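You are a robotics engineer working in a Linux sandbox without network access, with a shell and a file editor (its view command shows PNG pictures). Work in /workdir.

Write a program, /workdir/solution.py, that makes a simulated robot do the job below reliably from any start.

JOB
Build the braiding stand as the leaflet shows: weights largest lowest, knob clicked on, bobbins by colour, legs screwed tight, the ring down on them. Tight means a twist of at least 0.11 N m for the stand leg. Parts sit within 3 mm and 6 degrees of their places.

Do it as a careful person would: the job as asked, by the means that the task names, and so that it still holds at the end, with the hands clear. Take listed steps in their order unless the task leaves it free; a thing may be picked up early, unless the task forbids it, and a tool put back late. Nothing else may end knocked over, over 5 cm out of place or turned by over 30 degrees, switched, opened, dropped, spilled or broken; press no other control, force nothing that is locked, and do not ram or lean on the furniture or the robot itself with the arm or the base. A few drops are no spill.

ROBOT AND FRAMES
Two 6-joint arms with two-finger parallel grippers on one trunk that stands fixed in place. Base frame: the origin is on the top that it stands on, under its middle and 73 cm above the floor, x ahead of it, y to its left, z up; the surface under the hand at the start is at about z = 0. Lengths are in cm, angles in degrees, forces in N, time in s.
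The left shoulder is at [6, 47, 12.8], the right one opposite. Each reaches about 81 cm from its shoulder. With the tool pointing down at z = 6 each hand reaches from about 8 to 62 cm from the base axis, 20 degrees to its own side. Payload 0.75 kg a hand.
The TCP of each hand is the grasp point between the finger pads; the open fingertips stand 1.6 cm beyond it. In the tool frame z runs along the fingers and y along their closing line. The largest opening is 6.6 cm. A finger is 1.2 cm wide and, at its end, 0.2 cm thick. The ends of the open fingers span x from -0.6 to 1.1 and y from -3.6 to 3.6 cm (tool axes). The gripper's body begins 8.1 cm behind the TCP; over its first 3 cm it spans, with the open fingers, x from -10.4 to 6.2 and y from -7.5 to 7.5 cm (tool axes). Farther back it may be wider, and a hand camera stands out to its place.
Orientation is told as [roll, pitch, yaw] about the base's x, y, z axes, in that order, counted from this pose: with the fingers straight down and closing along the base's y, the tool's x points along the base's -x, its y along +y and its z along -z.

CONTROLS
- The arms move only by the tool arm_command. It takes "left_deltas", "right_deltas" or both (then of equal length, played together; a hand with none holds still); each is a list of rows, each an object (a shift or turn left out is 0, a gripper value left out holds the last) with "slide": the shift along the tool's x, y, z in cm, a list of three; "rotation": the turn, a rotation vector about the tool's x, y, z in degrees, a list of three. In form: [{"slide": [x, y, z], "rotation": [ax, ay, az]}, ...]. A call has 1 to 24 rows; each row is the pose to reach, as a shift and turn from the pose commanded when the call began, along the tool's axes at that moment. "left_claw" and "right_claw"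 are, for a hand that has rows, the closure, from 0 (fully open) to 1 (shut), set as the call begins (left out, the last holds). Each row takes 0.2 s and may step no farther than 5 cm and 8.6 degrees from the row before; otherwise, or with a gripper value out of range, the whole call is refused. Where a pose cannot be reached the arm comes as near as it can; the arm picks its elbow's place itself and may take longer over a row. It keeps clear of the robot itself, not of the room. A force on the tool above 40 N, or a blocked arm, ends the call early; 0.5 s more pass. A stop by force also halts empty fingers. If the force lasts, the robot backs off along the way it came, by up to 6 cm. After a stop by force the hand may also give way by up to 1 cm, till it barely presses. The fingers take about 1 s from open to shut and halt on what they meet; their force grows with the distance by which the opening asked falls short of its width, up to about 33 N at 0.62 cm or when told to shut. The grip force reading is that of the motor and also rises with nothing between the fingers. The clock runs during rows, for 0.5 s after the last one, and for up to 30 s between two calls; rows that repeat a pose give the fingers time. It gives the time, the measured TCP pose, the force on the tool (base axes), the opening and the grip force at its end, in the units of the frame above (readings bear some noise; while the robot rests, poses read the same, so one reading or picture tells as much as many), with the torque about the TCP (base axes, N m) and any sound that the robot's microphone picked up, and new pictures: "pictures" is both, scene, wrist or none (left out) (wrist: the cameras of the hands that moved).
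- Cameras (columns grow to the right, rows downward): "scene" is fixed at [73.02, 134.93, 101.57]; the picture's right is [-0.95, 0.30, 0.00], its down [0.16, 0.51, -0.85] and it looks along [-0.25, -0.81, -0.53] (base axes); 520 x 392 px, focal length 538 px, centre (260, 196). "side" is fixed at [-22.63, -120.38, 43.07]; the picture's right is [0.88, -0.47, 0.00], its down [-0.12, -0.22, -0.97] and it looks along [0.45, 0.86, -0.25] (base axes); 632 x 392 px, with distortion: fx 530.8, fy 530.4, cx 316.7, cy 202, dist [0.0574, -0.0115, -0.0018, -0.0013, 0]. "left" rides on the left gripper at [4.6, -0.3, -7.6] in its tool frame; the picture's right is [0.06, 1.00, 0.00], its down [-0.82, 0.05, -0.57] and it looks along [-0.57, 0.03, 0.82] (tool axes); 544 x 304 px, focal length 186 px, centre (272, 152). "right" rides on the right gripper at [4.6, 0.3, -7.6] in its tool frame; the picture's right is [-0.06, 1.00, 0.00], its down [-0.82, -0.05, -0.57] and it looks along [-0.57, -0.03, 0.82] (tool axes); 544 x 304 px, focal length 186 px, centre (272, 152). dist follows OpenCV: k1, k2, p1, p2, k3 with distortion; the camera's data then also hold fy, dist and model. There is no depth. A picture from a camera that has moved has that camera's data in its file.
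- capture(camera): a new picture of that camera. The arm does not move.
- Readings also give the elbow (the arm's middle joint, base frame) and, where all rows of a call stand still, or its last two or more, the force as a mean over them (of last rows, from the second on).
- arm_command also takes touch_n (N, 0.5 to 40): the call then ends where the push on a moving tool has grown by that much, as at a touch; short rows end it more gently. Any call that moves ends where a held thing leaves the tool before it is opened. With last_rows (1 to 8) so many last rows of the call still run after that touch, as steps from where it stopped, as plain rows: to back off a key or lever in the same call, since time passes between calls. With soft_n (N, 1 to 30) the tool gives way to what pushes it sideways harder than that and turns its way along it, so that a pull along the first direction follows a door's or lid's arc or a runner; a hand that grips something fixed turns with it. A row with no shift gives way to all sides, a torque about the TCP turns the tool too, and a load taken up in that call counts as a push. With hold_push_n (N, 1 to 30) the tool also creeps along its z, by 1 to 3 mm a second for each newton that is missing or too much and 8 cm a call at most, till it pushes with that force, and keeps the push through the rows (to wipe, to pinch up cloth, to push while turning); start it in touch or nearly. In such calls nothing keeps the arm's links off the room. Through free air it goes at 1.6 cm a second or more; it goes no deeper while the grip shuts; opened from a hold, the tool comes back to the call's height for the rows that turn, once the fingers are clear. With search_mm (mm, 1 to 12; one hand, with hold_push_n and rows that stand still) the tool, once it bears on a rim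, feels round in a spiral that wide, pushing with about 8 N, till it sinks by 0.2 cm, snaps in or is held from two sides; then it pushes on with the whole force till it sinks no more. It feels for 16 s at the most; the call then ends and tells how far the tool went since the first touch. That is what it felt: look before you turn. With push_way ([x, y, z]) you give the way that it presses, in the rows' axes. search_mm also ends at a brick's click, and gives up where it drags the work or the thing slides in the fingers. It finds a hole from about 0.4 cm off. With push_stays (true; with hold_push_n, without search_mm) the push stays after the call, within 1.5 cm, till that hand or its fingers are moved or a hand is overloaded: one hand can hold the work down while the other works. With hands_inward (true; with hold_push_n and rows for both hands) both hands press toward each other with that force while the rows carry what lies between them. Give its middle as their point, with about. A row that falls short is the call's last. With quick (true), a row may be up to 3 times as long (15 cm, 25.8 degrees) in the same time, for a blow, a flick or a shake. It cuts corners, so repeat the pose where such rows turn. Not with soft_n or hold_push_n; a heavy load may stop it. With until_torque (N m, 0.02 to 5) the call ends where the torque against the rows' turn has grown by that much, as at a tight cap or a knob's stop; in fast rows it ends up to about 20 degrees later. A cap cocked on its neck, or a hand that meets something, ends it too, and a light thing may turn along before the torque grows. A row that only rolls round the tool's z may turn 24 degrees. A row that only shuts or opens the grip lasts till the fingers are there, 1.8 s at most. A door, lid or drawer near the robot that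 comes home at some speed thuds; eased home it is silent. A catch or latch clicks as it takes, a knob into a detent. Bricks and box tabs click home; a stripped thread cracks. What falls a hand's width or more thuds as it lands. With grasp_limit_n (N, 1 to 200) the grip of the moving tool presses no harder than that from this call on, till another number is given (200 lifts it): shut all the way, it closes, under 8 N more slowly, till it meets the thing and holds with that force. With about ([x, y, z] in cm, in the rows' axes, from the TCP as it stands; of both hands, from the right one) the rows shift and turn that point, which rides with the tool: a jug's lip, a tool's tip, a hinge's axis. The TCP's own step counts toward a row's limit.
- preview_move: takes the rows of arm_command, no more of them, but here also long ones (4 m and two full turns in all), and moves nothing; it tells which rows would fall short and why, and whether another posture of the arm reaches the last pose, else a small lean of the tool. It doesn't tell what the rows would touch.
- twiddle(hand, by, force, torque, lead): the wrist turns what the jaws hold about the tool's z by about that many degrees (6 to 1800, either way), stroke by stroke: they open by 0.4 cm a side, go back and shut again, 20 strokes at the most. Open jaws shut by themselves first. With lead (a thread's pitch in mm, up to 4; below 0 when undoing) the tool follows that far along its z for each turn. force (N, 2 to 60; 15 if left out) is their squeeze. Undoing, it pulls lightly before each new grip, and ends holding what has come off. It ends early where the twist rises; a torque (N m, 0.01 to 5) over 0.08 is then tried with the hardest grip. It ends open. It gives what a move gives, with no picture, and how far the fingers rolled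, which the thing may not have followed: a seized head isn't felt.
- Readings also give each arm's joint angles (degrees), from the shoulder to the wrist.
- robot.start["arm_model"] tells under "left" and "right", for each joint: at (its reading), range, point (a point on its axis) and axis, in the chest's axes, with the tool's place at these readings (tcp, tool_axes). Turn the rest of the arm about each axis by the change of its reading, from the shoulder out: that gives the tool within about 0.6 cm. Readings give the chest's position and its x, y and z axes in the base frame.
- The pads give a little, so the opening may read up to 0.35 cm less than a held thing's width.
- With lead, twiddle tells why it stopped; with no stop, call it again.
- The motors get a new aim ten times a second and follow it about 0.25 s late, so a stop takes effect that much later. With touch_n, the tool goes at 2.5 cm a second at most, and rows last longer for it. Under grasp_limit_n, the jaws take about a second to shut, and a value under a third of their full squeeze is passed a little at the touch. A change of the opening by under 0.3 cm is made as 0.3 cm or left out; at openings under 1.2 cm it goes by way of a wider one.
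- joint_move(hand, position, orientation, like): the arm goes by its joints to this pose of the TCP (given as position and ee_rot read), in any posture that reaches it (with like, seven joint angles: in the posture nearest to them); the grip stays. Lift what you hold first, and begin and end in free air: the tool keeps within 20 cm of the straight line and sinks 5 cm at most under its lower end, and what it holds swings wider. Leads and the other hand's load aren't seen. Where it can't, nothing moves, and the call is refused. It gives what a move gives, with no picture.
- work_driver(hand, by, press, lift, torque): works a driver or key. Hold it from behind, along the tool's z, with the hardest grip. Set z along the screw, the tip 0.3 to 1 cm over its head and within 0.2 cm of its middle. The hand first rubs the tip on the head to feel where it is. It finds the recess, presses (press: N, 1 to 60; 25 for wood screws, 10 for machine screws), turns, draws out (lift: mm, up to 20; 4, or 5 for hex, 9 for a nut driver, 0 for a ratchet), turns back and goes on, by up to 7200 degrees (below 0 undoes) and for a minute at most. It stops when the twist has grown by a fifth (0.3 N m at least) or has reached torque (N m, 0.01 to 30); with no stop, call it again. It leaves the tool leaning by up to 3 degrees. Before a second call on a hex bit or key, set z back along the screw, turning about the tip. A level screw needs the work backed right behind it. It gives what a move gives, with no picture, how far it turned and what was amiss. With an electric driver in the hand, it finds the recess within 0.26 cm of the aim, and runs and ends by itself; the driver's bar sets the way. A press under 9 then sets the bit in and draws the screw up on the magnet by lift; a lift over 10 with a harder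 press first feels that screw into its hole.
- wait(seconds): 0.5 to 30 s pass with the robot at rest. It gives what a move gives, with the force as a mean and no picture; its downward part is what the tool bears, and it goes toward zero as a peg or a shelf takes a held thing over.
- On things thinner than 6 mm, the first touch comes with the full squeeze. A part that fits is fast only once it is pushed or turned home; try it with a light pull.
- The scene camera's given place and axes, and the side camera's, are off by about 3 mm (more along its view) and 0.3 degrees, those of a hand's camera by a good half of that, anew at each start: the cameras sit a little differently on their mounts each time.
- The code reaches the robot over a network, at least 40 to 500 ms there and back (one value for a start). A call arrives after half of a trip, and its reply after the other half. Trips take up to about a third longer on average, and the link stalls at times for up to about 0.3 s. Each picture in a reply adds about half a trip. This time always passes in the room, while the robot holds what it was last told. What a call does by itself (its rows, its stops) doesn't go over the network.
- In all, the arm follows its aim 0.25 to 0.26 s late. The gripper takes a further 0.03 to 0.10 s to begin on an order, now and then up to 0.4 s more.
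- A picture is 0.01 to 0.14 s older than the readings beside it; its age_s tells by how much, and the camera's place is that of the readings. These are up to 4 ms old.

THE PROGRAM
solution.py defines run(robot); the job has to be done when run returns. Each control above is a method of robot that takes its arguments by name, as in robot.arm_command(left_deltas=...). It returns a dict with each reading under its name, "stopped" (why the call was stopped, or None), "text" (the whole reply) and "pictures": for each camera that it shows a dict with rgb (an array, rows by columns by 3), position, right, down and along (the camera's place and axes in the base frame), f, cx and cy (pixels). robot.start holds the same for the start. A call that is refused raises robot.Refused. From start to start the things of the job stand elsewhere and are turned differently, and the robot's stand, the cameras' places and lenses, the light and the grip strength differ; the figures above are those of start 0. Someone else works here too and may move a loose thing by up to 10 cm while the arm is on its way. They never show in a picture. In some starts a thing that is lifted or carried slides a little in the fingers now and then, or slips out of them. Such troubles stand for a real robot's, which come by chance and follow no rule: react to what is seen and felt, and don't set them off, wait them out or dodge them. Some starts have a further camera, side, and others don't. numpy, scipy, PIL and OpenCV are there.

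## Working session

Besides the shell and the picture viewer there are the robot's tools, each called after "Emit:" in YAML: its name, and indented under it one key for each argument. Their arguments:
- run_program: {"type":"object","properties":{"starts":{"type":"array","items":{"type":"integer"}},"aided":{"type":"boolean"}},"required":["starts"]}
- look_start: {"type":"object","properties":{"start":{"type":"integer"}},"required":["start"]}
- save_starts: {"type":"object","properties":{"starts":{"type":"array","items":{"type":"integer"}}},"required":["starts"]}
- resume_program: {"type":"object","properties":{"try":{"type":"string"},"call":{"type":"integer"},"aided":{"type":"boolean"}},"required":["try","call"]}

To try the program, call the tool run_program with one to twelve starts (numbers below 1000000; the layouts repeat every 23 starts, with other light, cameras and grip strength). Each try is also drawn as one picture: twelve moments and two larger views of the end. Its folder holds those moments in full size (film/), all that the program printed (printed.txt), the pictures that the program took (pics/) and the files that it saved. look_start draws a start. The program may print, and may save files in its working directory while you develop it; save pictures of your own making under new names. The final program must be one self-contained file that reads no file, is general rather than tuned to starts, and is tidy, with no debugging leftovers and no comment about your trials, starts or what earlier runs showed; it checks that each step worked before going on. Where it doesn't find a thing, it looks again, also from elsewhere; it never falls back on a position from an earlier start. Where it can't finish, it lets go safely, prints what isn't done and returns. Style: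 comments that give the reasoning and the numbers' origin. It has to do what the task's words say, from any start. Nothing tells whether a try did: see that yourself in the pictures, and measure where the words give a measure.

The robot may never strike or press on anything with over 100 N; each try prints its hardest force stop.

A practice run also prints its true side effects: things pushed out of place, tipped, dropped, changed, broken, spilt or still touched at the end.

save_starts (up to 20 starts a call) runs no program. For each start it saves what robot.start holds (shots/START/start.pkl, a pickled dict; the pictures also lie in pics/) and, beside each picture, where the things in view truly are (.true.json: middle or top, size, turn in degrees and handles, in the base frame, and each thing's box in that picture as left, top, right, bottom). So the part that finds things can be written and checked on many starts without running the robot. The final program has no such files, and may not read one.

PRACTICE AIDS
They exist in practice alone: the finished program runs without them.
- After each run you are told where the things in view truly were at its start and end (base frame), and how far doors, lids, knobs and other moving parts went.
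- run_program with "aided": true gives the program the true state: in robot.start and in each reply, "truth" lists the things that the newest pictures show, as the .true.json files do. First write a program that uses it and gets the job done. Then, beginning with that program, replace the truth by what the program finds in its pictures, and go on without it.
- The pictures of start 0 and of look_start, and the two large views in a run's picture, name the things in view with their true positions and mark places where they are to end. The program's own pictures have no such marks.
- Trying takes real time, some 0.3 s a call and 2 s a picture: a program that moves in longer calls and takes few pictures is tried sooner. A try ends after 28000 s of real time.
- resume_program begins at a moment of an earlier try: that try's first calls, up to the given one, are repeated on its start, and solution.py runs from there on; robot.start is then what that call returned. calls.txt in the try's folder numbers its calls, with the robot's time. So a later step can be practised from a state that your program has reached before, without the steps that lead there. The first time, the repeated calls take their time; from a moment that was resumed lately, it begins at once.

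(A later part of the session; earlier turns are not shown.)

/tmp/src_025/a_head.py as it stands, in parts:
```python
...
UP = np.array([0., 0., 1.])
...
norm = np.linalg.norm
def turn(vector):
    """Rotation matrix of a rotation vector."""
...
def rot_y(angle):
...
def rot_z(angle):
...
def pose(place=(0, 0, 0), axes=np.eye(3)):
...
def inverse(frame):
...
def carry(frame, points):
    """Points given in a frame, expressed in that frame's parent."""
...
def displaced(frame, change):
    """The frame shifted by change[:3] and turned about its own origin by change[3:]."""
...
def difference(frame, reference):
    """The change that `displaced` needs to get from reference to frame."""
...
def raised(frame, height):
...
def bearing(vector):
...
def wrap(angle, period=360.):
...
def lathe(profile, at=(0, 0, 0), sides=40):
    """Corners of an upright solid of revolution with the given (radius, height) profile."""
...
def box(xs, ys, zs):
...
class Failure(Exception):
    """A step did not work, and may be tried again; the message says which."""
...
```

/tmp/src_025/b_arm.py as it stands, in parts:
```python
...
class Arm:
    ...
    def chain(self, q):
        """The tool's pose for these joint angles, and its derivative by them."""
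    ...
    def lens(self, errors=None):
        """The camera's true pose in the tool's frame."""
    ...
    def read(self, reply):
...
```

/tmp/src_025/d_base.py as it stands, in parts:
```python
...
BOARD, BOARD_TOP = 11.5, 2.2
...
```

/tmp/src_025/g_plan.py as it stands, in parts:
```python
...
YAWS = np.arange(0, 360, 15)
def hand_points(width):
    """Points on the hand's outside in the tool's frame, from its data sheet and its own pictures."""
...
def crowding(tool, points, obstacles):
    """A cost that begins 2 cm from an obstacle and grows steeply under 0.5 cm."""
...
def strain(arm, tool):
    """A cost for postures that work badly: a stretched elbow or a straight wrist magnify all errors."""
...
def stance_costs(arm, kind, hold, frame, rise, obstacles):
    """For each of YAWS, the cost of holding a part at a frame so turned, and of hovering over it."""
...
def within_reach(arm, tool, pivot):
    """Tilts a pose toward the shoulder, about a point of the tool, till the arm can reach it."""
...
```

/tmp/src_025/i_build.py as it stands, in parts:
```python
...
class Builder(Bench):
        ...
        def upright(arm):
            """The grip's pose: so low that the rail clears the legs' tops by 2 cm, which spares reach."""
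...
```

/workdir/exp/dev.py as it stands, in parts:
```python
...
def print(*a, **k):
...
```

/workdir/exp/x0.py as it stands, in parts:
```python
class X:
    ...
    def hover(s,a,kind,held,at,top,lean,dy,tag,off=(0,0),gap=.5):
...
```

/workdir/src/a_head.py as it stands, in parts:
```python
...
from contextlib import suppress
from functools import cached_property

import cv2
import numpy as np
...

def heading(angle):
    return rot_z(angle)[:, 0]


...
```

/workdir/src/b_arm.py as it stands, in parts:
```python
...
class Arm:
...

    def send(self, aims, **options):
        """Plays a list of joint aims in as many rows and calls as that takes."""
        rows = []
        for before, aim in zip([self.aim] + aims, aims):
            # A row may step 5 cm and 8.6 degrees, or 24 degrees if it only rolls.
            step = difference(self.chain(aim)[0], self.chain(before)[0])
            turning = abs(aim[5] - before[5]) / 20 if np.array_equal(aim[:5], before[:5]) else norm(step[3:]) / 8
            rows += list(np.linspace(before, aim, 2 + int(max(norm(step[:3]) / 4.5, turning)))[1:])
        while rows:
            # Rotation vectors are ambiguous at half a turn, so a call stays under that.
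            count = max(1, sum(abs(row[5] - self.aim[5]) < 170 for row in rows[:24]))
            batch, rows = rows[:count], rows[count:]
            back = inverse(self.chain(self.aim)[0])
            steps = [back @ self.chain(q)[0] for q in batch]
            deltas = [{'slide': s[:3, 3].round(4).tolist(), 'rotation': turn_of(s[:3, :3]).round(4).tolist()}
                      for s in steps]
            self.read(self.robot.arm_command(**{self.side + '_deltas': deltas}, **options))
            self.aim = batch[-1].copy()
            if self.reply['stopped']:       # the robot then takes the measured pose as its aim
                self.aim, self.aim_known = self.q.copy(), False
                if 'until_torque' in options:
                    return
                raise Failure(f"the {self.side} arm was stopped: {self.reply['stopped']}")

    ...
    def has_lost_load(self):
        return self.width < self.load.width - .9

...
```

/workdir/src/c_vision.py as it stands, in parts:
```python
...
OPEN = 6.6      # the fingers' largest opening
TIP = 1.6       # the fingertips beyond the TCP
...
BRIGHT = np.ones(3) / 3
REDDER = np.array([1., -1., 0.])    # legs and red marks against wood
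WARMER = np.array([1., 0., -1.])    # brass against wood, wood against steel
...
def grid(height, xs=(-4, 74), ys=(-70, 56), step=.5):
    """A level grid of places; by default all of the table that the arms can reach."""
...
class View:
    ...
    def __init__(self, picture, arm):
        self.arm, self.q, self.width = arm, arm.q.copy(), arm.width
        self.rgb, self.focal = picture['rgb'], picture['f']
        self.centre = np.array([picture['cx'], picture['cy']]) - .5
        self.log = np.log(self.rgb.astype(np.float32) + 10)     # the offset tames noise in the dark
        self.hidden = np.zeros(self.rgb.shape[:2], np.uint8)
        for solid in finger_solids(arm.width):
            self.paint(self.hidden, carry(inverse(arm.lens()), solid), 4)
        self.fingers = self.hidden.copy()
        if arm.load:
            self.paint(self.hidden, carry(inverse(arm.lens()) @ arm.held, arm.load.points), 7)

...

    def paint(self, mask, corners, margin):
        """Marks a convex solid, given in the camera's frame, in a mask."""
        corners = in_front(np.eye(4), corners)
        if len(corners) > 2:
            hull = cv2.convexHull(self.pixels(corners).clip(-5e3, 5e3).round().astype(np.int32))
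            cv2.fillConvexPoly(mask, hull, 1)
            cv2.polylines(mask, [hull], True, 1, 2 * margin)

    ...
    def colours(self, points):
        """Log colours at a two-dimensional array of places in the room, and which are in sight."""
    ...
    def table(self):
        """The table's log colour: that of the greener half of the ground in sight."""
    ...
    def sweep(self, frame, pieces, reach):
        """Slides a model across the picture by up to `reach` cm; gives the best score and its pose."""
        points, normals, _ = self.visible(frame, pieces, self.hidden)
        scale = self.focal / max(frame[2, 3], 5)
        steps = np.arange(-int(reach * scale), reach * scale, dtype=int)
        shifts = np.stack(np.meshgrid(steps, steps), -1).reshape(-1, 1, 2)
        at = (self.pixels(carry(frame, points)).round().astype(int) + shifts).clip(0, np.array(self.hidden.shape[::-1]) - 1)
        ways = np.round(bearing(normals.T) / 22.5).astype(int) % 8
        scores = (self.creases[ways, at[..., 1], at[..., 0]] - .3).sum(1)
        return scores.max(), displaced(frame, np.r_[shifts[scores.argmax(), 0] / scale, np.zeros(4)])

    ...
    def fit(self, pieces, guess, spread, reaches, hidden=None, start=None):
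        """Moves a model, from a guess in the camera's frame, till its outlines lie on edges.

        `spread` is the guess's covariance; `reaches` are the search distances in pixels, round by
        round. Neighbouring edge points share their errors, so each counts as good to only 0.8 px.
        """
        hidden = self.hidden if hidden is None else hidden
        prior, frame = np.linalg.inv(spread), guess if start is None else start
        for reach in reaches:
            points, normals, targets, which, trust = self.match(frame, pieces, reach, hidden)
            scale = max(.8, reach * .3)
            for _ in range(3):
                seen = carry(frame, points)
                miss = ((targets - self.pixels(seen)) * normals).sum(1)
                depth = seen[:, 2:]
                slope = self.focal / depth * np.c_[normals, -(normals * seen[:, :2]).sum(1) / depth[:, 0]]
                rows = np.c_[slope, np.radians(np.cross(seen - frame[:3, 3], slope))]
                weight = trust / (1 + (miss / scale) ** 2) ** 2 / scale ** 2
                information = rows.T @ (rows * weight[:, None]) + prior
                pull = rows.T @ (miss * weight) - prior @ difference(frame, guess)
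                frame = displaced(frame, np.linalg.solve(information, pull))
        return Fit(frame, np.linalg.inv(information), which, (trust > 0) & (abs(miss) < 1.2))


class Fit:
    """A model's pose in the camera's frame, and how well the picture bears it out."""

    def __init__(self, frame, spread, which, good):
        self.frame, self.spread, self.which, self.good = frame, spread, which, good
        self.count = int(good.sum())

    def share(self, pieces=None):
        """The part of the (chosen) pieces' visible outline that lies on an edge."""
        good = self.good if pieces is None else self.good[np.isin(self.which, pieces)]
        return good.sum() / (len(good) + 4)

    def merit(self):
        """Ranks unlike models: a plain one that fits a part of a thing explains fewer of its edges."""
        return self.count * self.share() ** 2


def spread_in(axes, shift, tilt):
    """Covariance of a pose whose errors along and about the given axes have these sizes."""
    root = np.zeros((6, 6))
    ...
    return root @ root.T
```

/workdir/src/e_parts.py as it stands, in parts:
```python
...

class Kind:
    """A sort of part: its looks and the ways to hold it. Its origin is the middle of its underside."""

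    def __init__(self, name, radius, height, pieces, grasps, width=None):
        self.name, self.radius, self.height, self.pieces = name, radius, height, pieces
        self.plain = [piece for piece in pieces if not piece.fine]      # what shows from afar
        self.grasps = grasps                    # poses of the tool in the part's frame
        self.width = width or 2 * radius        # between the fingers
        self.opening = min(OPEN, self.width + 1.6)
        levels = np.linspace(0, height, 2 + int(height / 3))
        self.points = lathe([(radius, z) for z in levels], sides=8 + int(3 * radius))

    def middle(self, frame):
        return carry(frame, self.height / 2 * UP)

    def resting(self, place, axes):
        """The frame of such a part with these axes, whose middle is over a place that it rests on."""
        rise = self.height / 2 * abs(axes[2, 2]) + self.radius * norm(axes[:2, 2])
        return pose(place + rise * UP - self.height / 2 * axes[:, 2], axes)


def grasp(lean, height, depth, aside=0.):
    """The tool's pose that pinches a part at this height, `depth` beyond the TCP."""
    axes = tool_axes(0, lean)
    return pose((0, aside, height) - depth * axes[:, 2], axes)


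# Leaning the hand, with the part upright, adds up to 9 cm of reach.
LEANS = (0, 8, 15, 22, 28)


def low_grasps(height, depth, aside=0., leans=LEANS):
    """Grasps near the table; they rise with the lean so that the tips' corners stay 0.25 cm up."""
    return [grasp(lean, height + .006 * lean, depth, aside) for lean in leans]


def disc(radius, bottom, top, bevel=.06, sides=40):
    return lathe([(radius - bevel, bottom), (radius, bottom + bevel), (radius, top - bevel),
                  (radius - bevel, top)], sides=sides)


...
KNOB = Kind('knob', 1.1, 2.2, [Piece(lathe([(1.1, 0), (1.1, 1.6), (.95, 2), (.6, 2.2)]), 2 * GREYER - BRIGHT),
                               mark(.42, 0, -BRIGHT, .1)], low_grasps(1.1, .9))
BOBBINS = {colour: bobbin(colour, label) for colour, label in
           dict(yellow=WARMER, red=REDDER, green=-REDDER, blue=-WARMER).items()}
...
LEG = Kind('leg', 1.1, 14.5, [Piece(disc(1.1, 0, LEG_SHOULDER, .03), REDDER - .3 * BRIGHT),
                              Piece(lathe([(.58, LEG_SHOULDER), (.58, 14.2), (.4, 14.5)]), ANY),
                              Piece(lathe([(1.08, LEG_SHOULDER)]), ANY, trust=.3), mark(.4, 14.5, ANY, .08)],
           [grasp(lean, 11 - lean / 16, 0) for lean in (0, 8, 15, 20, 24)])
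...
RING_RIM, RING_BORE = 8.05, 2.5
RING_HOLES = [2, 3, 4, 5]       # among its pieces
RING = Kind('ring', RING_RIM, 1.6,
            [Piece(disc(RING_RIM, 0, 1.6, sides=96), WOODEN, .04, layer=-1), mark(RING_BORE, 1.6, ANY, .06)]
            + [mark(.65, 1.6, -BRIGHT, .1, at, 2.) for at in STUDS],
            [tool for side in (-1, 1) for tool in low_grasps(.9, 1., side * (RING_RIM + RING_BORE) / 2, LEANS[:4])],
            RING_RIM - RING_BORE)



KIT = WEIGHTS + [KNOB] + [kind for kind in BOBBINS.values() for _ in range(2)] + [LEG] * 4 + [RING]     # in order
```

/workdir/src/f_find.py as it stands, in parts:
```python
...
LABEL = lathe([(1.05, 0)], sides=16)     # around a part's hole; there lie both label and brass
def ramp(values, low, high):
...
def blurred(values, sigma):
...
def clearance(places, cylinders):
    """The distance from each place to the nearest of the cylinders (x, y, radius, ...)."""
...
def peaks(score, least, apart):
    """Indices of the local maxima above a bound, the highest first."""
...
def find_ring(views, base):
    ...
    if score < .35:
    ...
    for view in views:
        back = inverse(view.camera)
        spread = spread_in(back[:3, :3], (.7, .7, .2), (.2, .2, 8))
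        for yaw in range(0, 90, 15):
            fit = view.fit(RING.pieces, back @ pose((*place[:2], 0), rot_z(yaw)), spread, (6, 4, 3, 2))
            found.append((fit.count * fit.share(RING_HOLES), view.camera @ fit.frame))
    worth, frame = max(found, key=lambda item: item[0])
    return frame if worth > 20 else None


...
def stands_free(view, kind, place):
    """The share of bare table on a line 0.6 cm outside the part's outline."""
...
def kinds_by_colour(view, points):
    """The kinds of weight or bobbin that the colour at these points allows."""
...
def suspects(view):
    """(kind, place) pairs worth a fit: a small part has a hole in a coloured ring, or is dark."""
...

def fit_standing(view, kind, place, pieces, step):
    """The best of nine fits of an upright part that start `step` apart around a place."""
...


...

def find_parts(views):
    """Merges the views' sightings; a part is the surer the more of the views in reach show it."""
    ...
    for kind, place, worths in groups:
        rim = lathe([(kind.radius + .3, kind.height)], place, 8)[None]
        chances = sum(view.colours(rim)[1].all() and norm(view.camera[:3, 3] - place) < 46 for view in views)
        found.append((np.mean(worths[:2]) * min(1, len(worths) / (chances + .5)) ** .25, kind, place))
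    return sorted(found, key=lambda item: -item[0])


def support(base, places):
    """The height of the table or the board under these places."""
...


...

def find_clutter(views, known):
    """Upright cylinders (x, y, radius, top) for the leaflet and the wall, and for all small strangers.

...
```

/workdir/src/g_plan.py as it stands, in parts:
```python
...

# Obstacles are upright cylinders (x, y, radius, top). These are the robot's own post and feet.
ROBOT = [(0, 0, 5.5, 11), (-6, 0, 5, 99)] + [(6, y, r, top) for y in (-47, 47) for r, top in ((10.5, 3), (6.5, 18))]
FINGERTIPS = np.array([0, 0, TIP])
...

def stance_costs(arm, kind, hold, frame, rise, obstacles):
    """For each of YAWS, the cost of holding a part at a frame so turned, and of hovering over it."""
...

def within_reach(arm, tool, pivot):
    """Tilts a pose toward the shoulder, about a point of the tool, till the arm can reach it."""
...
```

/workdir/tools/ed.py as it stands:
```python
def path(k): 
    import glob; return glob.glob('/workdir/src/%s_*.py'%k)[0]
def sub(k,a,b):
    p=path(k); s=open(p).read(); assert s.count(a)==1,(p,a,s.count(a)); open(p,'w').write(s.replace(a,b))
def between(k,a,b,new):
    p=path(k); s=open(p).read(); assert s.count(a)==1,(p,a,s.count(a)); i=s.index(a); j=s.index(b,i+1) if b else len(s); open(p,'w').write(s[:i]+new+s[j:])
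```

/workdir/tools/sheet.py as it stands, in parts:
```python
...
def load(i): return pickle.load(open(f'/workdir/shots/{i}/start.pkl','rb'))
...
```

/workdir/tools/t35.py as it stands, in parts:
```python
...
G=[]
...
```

View /workdir/view/a.png

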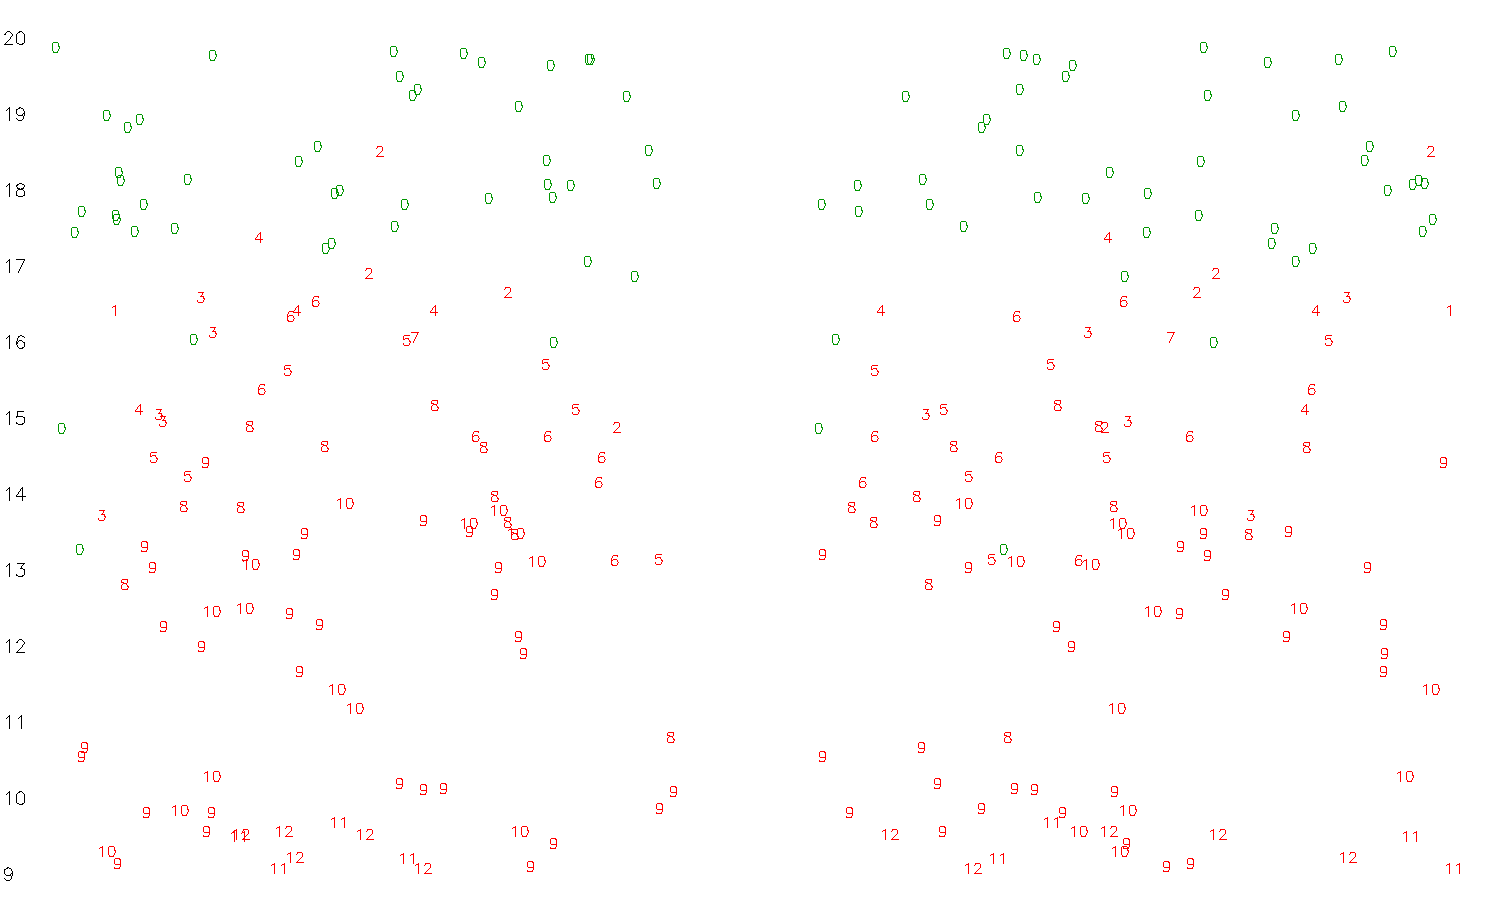

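```bash
cd /workdir && cat > tools/t38.py <<'EOF'
__name__='x'
exec(open('/workdir/tools/t35.py').read())
from scipy.optimize import differential_evolution as de
P=hand_points(6.6)
AB=np.array([carry(a.chain(q)[0],P) for _,q in D]); AG=np.array([carry(a.chain(q)[0],P) for q in G[::2]])
for name,sel,bounds in (('foot',lambda A:A[:,0,1]<-24,[(2,8),(-47.01,-47),(8,15),(2,12),(3,10),(10,22)]),('post',lambda A:A[:,0,1]>-24,[(-8,2),(0,.01),(4,14),(2,20),(3,12),(10,60)])):
    b,g=AB[sel(AB)],AG[sel(AG)]
    def gap(A,p):
        r=norm(A[...,:2]-p[:2],axis=2); return np.minimum(np.maximum(r-p[2],A[...,2]-p[3]),np.maximum(r-p[4],A[...,2]-p[5])).min(1)
    g=g[gap(g,np.array([x[1] for x in bounds]))<0]
    def loss(p): return np.maximum(gap(b,p)+.2,0).mean()*3+np.maximum(.2-gap(g,p),0).sum()/len(b)
    o=de(loss,bounds,maxiter=25,popsize=8,seed=0,polish=False); print(name,o.x,o.fun,len(b),len(g)); print(np.percentile(gap(b,o.x),[10,50,80,90,97,100]),np.sort(gap(g,o.x))[[0,3,10,20,40,80]])
EOF
python3 tools/t38.py
```

```text
foot [  5.73 -47.    11.11   8.79   5.37  13.78] 0.23857281981519934 275 1125
[-1.   -0.64 -0.24 -0.06  0.17  0.36] [-1.26 -0.7  -0.55 -0.44 -0.24  0.11]
post [-4.88  0.    8.1   8.    3.03 39.41] 1.0738645911168643 41 591
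[-1.84 -0.6  -0.13  0.12  1.08  1.55] [-2.14 -1.34 -0.71 -0.25  0.11  0.97]
```

```bash
cd /workdir && grep -h " move " runs/025_*/log.txt | awk '{print $3}' | sort -n | awk '{a[NR]=$1} END{print NR, a[int(NR*.5)], a[int(NR*.9)], a[int(NR*.97)], a[NR-3], a[NR-2], a[NR-1], a[NR]}'
cat > /tmp/e.py <<'EOF'
exec(open('/workdir/tools/ed.py').read())
# ---- a
sub('a', '''def heading(angle):''', '''def tilt_of(frame):
    """The angle between a frame's z axis and the upright."""
    return np.degrees(np.arccos(np.clip(frame[2, 2], -1, 1)))


def heading(angle):''')
sub('a', '''from functools import cached_property
''', '''from functools import cached_property
from itertools import product
''')
# ---- b
between('b', '    def send(self', '        while rows:', '''    def rows_between(self, before, aim):
        """A row may step 5 cm and 8.6 degrees, or 24 degrees if it only rolls."""
        step, joints = difference(self.chain(aim)[0], self.chain(before)[0]), abs(aim - before)
        if norm(step[:3]) < 4.8 and joints.max() < 23 and (norm(step[3:]) < 8.3 or not joints[:5].any()):
            return [aim]
        half = (before + aim) / 2
        return self.rows_between(before, half) + self.rows_between(half, aim)

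    def send(self, aims, **options):
        """Plays a list of joint aims in as many rows and calls as that takes."""
        rows = [row for before, aim in zip([self.aim] + aims, aims) for row in self.rows_between(before, aim)]
''')
sub('b', '''            if self.reply['stopped']:       # the robot''', '''            if 'out of reach' in self.reply['text']:
                self.aim, self.aim_known = self.q + self.middle, False
                raise Failure(f'the {self.side} arm fell short of a pose')
            if self.reply['stopped']:       # the robot''')
sub('b', '''        return self.width < self.load.width - .9''', '''        return self.width < self.load.width - .9 or 'left the tool' in str(self.reply['stopped']) ''' .rstrip())
# ---- c
sub('c', '''        return Fit(frame, np.linalg.inv(information), which, (trust > 0) & (abs(miss) < 1.2))
''', '''        return Fit(frame, np.linalg.inv(information), which, (trust > 0) & (abs(miss) < 1.2))

    def fit_placed(self, pieces, guess, spread, reaches, aside=(0, 0, 0)):
        """Like `fit`, but all in the room's frame; the search starts `aside` of the guess."""
        camera = self.camera
        back, axes = inverse(camera), np.kron(np.eye(2), camera[:3, :3])
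        fit = self.fit(pieces, back @ guess, axes.T @ spread @ axes, reaches, start=back @ pose(aside) @ guess)
        return Fit(camera @ fit.frame, axes @ fit.spread @ axes.T, fit.which, fit.good)

    def hide(self, kind, frame, margin):
        """Leaves a part's pixels out of all later fits."""
        self.paint(self.hidden, carry(inverse(self.camera) @ frame, kind.points), margin)
''')
sub('c', '''"""A model's pose in the camera's frame, and how well the picture bears it out."""''', '''"""A model's pose, that pose's covariance, and how well the picture bears it out."""''')
sub('c', '''def spread_in(axes, shift, tilt):''', '''def spread_of(shift, tilt, axes=np.eye(3)):''')
sub('c', '''            self.paint(self.hidden, carry(inverse(arm.lens()) @ arm.held, arm.load.points), 7)''', '''            self.hide(arm.load, arm.tool() @ arm.held, 7)''')
# ---- e
between('e', 'class Kind:', 'def grasp(', '''class Kind:
    """A sort of part: its looks and the ways to hold it. Its origin is the middle of its underside."""

    def __init__(self, name, radius, height, pieces, grasps, width=None):
        self.name, self.radius, self.height, self.pieces = name, radius, height, pieces
        self.plain = [piece for piece in pieces if not piece.fine]      # what shows from afar
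        self.grasps = grasps                    # poses of the tool in the part's frame
        self.width = width or 2 * radius        # between the fingers
        self.opening = min(OPEN, self.width + 1.6)
        levels = np.linspace(0, height, 2 + int(height / 3))
        self.points = lathe([(radius, z) for z in levels], sides=8 + int(3 * radius))

    def middle(self, frame):
        return carry(frame, self.height / 2 * UP)

    def resting(self, place, axes):
        """The frame with these axes in which the part rests on a level top, its middle over a place."""
        rise = self.height / 2 * abs(axes[2, 2]) + self.radius * norm(axes[:2, 2])
        return pose(place + rise * UP - self.height / 2 * axes[:, 2], axes)

    def settled(self, frame):
        """A fitted frame with its y axis made level, and upright or on its side if it nearly is."""
        tilt = tilt_of(frame)
        if abs(wrap(tilt, 90)) < 7:
            tilt = 90 * round(tilt / 90)
        axes = rot_z(bearing(frame[:, 2 if tilt % 180 else 0])) @ rot_y(tilt)
        return pose(self.middle(frame) - self.height / 2 * axes[:, 2], axes)

    def ends(self, frame):
        """The frames that tell this pose: a lying weight or bobbin may be stood on either end."""
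        if self in (KNOB, LEG) or tilt_of(frame) < 70:
            return [frame]
        return [frame, frame @ pose(self.height * UP, rot_y(180) @ rot_z(180))]

    def alike(self, frame, other):
        """Of all frames that tell this pose, the nearest to another."""
        frame = max(self.ends(frame), key=lambda end: end[:, 2] @ other[:, 2])
        twist = bearing(frame[:3, :3].T @ other[:3, 0])
        return frame @ pose(axes=rot_z(twist - wrap(twist, 90) if self is RING else twist))

    def side_grasps(self, tilt):
        """Grasps for a part that has toppled, the hand leaning so as to turn it as far as it can.

        The tips pass its axis, but stay 0.35 cm above what it lies on.
        """
        return [grasp(tilt - lean, .55 * self.height, max(0, TIP + .35 - self.radius))
                for lean in ((38,) if self is LEG else (13, 20, 28)) if tilt - lean > LEANS[-1]]


''')
sub('e', '''            RING_RIM - RING_BORE)



KIT''', '''            RING_RIM - RING_BORE)

KIT''')
# ---- f
sub('f', '''        back = inverse(view.camera)
        spread = spread_in(back[:3, :3], (.7, .7, .2), (.2, .2, 8))
        for yaw in range(0, 90, 15):
            fit = view.fit(RING.pieces, back @ pose((*place[:2], 0), rot_z(yaw)), spread, (6, 4, 3, 2))
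            found.append((fit.count * fit.share(RING_HOLES), view.camera @ fit.frame))
''', '''        for yaw in range(0, 90, 15):
            fit = view.fit_placed(RING.pieces, pose((*place[:2], 0), rot_z(yaw)),
                                  spread_of((.7, .7, .2), (.2, .2, 8)), (6, 4, 3, 2))
            found.append((fit.count * fit.share(RING_HOLES), fit.frame))
''')
between('f', 'def fit_standing(', 'def find_parts(', '''def fit_standing(view, place, pieces, step):
    """The best of nine fits of an upright part that start `step` apart around a place."""
    spread = spread_of((.7, .7, .15), (.2, .2, .01))
    return max((view.fit_placed(pieces, pose(place), spread, (view.span(step, place), 2, 2), aside)
                for aside in box((0, -step, step), (0, -step, step), (0,))), key=Fit.share)


def worth_of(kind, fit):
    """From afar a bobbin's rings blur into each other, and even a true one shares only 0.7."""
    return min(.9, fit.share() + .2) if kind in BOBBINS.values() else fit.share()


def sightings(view):
    """(worth, kind, place) of what may be small parts in a view from afar; they may overlap."""
    for kind, place in suspects(view):
        fit = (fit_standing(view, place, kind.plain, .4) if kind is KNOB
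               else view.fit_placed(kind.plain, pose(place), spread_of((.3, .3, .15), (.2, .2, .01)), (2, 2)))
        if worth_of(kind, fit) > .55:
            yield worth_of(kind, fit) * stands_free(view, kind, place), kind, fit.frame[:3, 3]


''')
sub('c', '''    def paint(self, mask''', '''    def span(self, length, place):
        """A length at a place in the room, in pixels; at least 2."""
        return max(2, length * self.focal / norm(place - self.camera[:3, 3]))

    def has_in_sight(self, place, radius):
        """Whether a level circle lies in the picture, clear of the fingers and near enough to be told."""
        return self.colours(lathe([(radius, 0)], place, 8)[None])[1].all() and norm(self.camera[:3, 3] - place) < 45

    def paint(self, mask''')
sub('f', '''        rim = lathe([(kind.radius + .3, kind.height)], place, 8)[None]
        chances = sum(view.colours(rim)[1].all() and norm(view.camera[:3, 3] - place) < 46 for view in views)
''', '''        chances = sum(view.has_in_sight(place + kind.height * UP, kind.radius + .3) for view in views)
''')
s = open(path('f')).read(); i = s.index('def support('); j = s.index('def find_clutter(')
open(path('f'), 'w').write(s[:i] + s[j:].rstrip('\n') + '''


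# ---------------------------------------------------------------- finding what has fallen

def support(base, places):
    """The height of the table or the board under these places."""
    return BOARD_TOP * (abs(carry(inverse(base), places))[..., :2].max(-1) < BOARD)


def strays(views, base, known):
    """Places, clear of the known cylinders, where something small looks like neither table nor board."""
    places, votes, count = grid(1.4, step=.3), 0, 0
    places[..., 2] += support(base, places)
    scales = np.c_[REDDER / .15, WARMER / .25, BRIGHT / .6]     # how much shade and grain change each
    for view in views:
        tints, seen = view.tints(places)
        seen &= norm(places - view.camera[:3, 3], axis=2) < 45
        board = tints[seen & (places[..., 2] > BOARD_TOP)]
        odd = norm(tints @ scales, axis=2)
        if len(board) > 200:
            odd = np.minimum(odd, norm((tints - np.median(board, axis=0)) @ scales, axis=2))
        votes, count = votes + seen * ramp(odd, .6, 1.2), count + seen
    odd, found = votes / (count + .3), []
    odd[odd > 0] *= clearance(places[odd > 0], known) > .4
    for at in peaks(blurred(odd, 1.7) - blurred(odd, 12), .27, 3):
        if all(norm(places[at] - place) > 1.2 for place in found):
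            found.append(places[at])
    return found


def fit_through(views, pieces, frame, spread):
    """Fits a model in one view after the other, each going on from what the earlier ones showed."""
    fits = []
    for view in views:
        fits.append(view.fit_placed(pieces, frame, spread, (view.span(.45, frame[:3, 3]), 3, 2, 2)))
        # Even when calibrated, two views disagree by about 0.15 cm.
        frame, spread = fits[-1].frame, fits[-1].spread + spread_of((.15, .15, .03), .1)
    return Fit(frame, spread, np.concatenate([fit.which for fit in fits]), np.concatenate([fit.good for fit in fits]))


def has_its_colour(view, kind, frame):
    """Whether the end or the side that faces the camera has this kind's colour."""
    if kind in (KNOB, LEG):
        return True
    eye = carry(inverse(frame), view.camera[:3, 3])
    side = lathe([(kind.radius - .1, kind.height * level) for level in (.4, .5, .6)])
    side = side[side[:, :2] @ eye[:2] > .7 * kind.radius * norm(eye[:2])]
    return kind in kinds_by_colour(view, carry(frame, LABEL + kind.height * UP if eye[2] > .6 * norm(eye) else side))


def fit_fallen(views, kind, place, propped, hints=()):
    """The best fit of a part that lies in any way on the level top at a place, or None.

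    It rests on an end or on its side, unless something is near on which it may be `propped`.
    """
    views = sorted((view for view in views if view.has_in_sight(place + UP, .5)),
                   key=lambda view: norm(view.camera[:3, 3] - place))[:3]
    if not views:
        return None
    frames, starts = list(hints), []
    for tilt in np.arange(0, 181 if kind is KNOB else 91, 22.5 if propped else 90):
        count = 1 + int(max(17, 5 * kind.height) * heading(tilt)[1])    # so that its ends step by 0.6 cm
        frames += [kind.resting(place, rot_z(360 * k / count) @ rot_y(tilt)) for k in range(count)]
    for frame in frames:
        score, frame = views[0].sweep(frame, kind.pieces, max(1.8, .4 * kind.height))
        if has_its_colour(views[0], kind, frame):
            starts.append((score, frame))
    starts = [frame for _, frame in sorted(starts, key=lambda start: -start[0])]
    resting = [kind.resting((*kind.middle(frame)[:2], place[2]), frame[:3, :3])
               for frame in starts if abs(wrap(tilt_of(frame), 90)) < 1]
    views = views[:1] + views[::-1]
    fits = [(1, fit_through(views, kind.pieces, frame, spread_of((.5, .5, .12), (1.5, 1.5, 10))))
            for frame in resting[:7]]
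    for frame in starts[:7] if propped else []:
        fit = fit_through(views, kind.pieces, frame, spread_of((.5, .5, 1), 12))
        if carry(fit.frame, kind.points)[:, 2].min() > -.4:
            fits.append((.92, fit))     # with more freedom it has to fit better
    return max(fits, key=lambda item: item[0] * item[1].merit())[1] if fits else None


''')
sub('c', '''        """Slides a model across the picture by up to `reach` cm; gives the best score and its pose."""
        points,''', '''        """Slides a model from a frame in the room across the picture by up to `reach` cm.

        Gives the best score, and the frame that has it.
        """
        frame = inverse(self.camera) @ frame
        points,''')
sub('c', '''        return scores.max(), displaced(frame, np.r_[shifts[scores.argmax(), 0] / scale, np.zeros(4)])''', '''        return scores.max(), self.camera @ pose((*shifts[scores.argmax(), 0] / scale, 0)) @ frame''')
# ---- g
sub('g', '''# Obstacles are upright cylinders (x, y, radius, top). These are the robot's own post and feet.
ROBOT = [(0, 0, 5.5, 11), (-6, 0, 5, 99)] + [(6, y, r, top) for y in (-47, 47) for r, top in ((10.5, 3), (6.5, 18))]''',
'''# Obstacles are upright cylinders (x, y, radius, top). These are the robot's own post and the arms' feet,
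# with the room that it keeps around them according to preview_move.
ROBOT = [(-1, 0, 6.5, 11), (-6, 0, 5, 99)] + [(5.8, y, r, top) for y in (-47, 47) for r, top in ((11, 8.8), (6.5, 18))]''')
between('g', 'def stance_costs(', 'def within_reach(', '''def stance_costs(arm, kind, hold, frames, rise, obstacles):
    """For each frame, the cost of holding a part there and of hovering over it."""
    points, costs = hand_points(kind.opening), []
    for frame in frames:
        tool = frame @ hold
        cost = max(strain(arm, raised(tool, rise)), strain(arm, tool))
        if cost == np.inf or carry(tool, points[points[:, 2] < -5])[:, 2].min() < .8:   # its body on the table
            costs.append(np.inf)
        else:       # best is an upright hand with both fingertips at one height
            costs.append(cost + crowding(tool, points, obstacles)
                         + ((180 - tilt_of(tool)) / 20) ** 2 + (tool[2, 1] / .14) ** 2)
    return np.array(costs)


def set_downs(kind, hold, target):
    """For each of YAWS, the frame in which a part so held is let go at an upright target.

    The hand can lean by 52 degrees before its camera nears the table. A part that was taken from its
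    side is then still tipped by up to 25; it rights itself from up to 41.
    """
    tip = turn(max(0, 180 - tilt_of(hold) - 52) * hold[:3, 1])
    return [kind.resting(target[:3, 3], target[:3, :3] @ rot_z(yaw) @ tip) for yaw in YAWS]


class Move:
    """A way to carry a part: the arm, the tool's pose in the part's frame, and that frame at both ends."""

    def __init__(self, cost=np.inf, arm=None, hold=None, source=None, target=None):
        self.cost, self.arm, self.hold, self.source, self.target = cost, arm, hold, source, target


def best_move(arms, kind, frame, target, rise, obstacles):
    """The cheapest Move between two frames; `rise` is how far over the target the part must hover."""
    best = Move()
    # Round parts may be turned at will; the ring's holes only line up at each quarter turn.
    allowed = (YAWS[:, None] - YAWS) % 90 == 0 if kind is RING else True
    for arm, source in product(arms, kind.ends(frame)):
        sources = [source @ pose(axes=rot_z(yaw)) for yaw in YAWS]
        # With the hand on its side no picture would guide it onto a peg, but the table will do.
        for hold in kind.grasps + (kind.side_grasps(tilt_of(source)) if target[2, 3] == 0 else []):
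            taking = stance_costs(arm, kind, hold, sources, 3, obstacles)
            if taking.min() >= best.cost:
                continue
            targets = set_downs(kind, hold, target)
            costs = np.where(allowed, taking[:, None] + stance_costs(arm, kind, hold, targets, rise, obstacles), np.inf)
            i, k = np.unravel_index(costs.argmin(), costs.shape)
            if costs[i, k] < best.cost:
                spin = pose(axes=rot_z(YAWS[i]))
                best = Move(costs[i, k], arm, spin @ hold, source, targets[k] @ spin.T)
    return best


''')
EOF
python3 /tmp/e.py
```

```text
216 1.5 5.4 74.8 76.3 76.5 77.1 81.2
```

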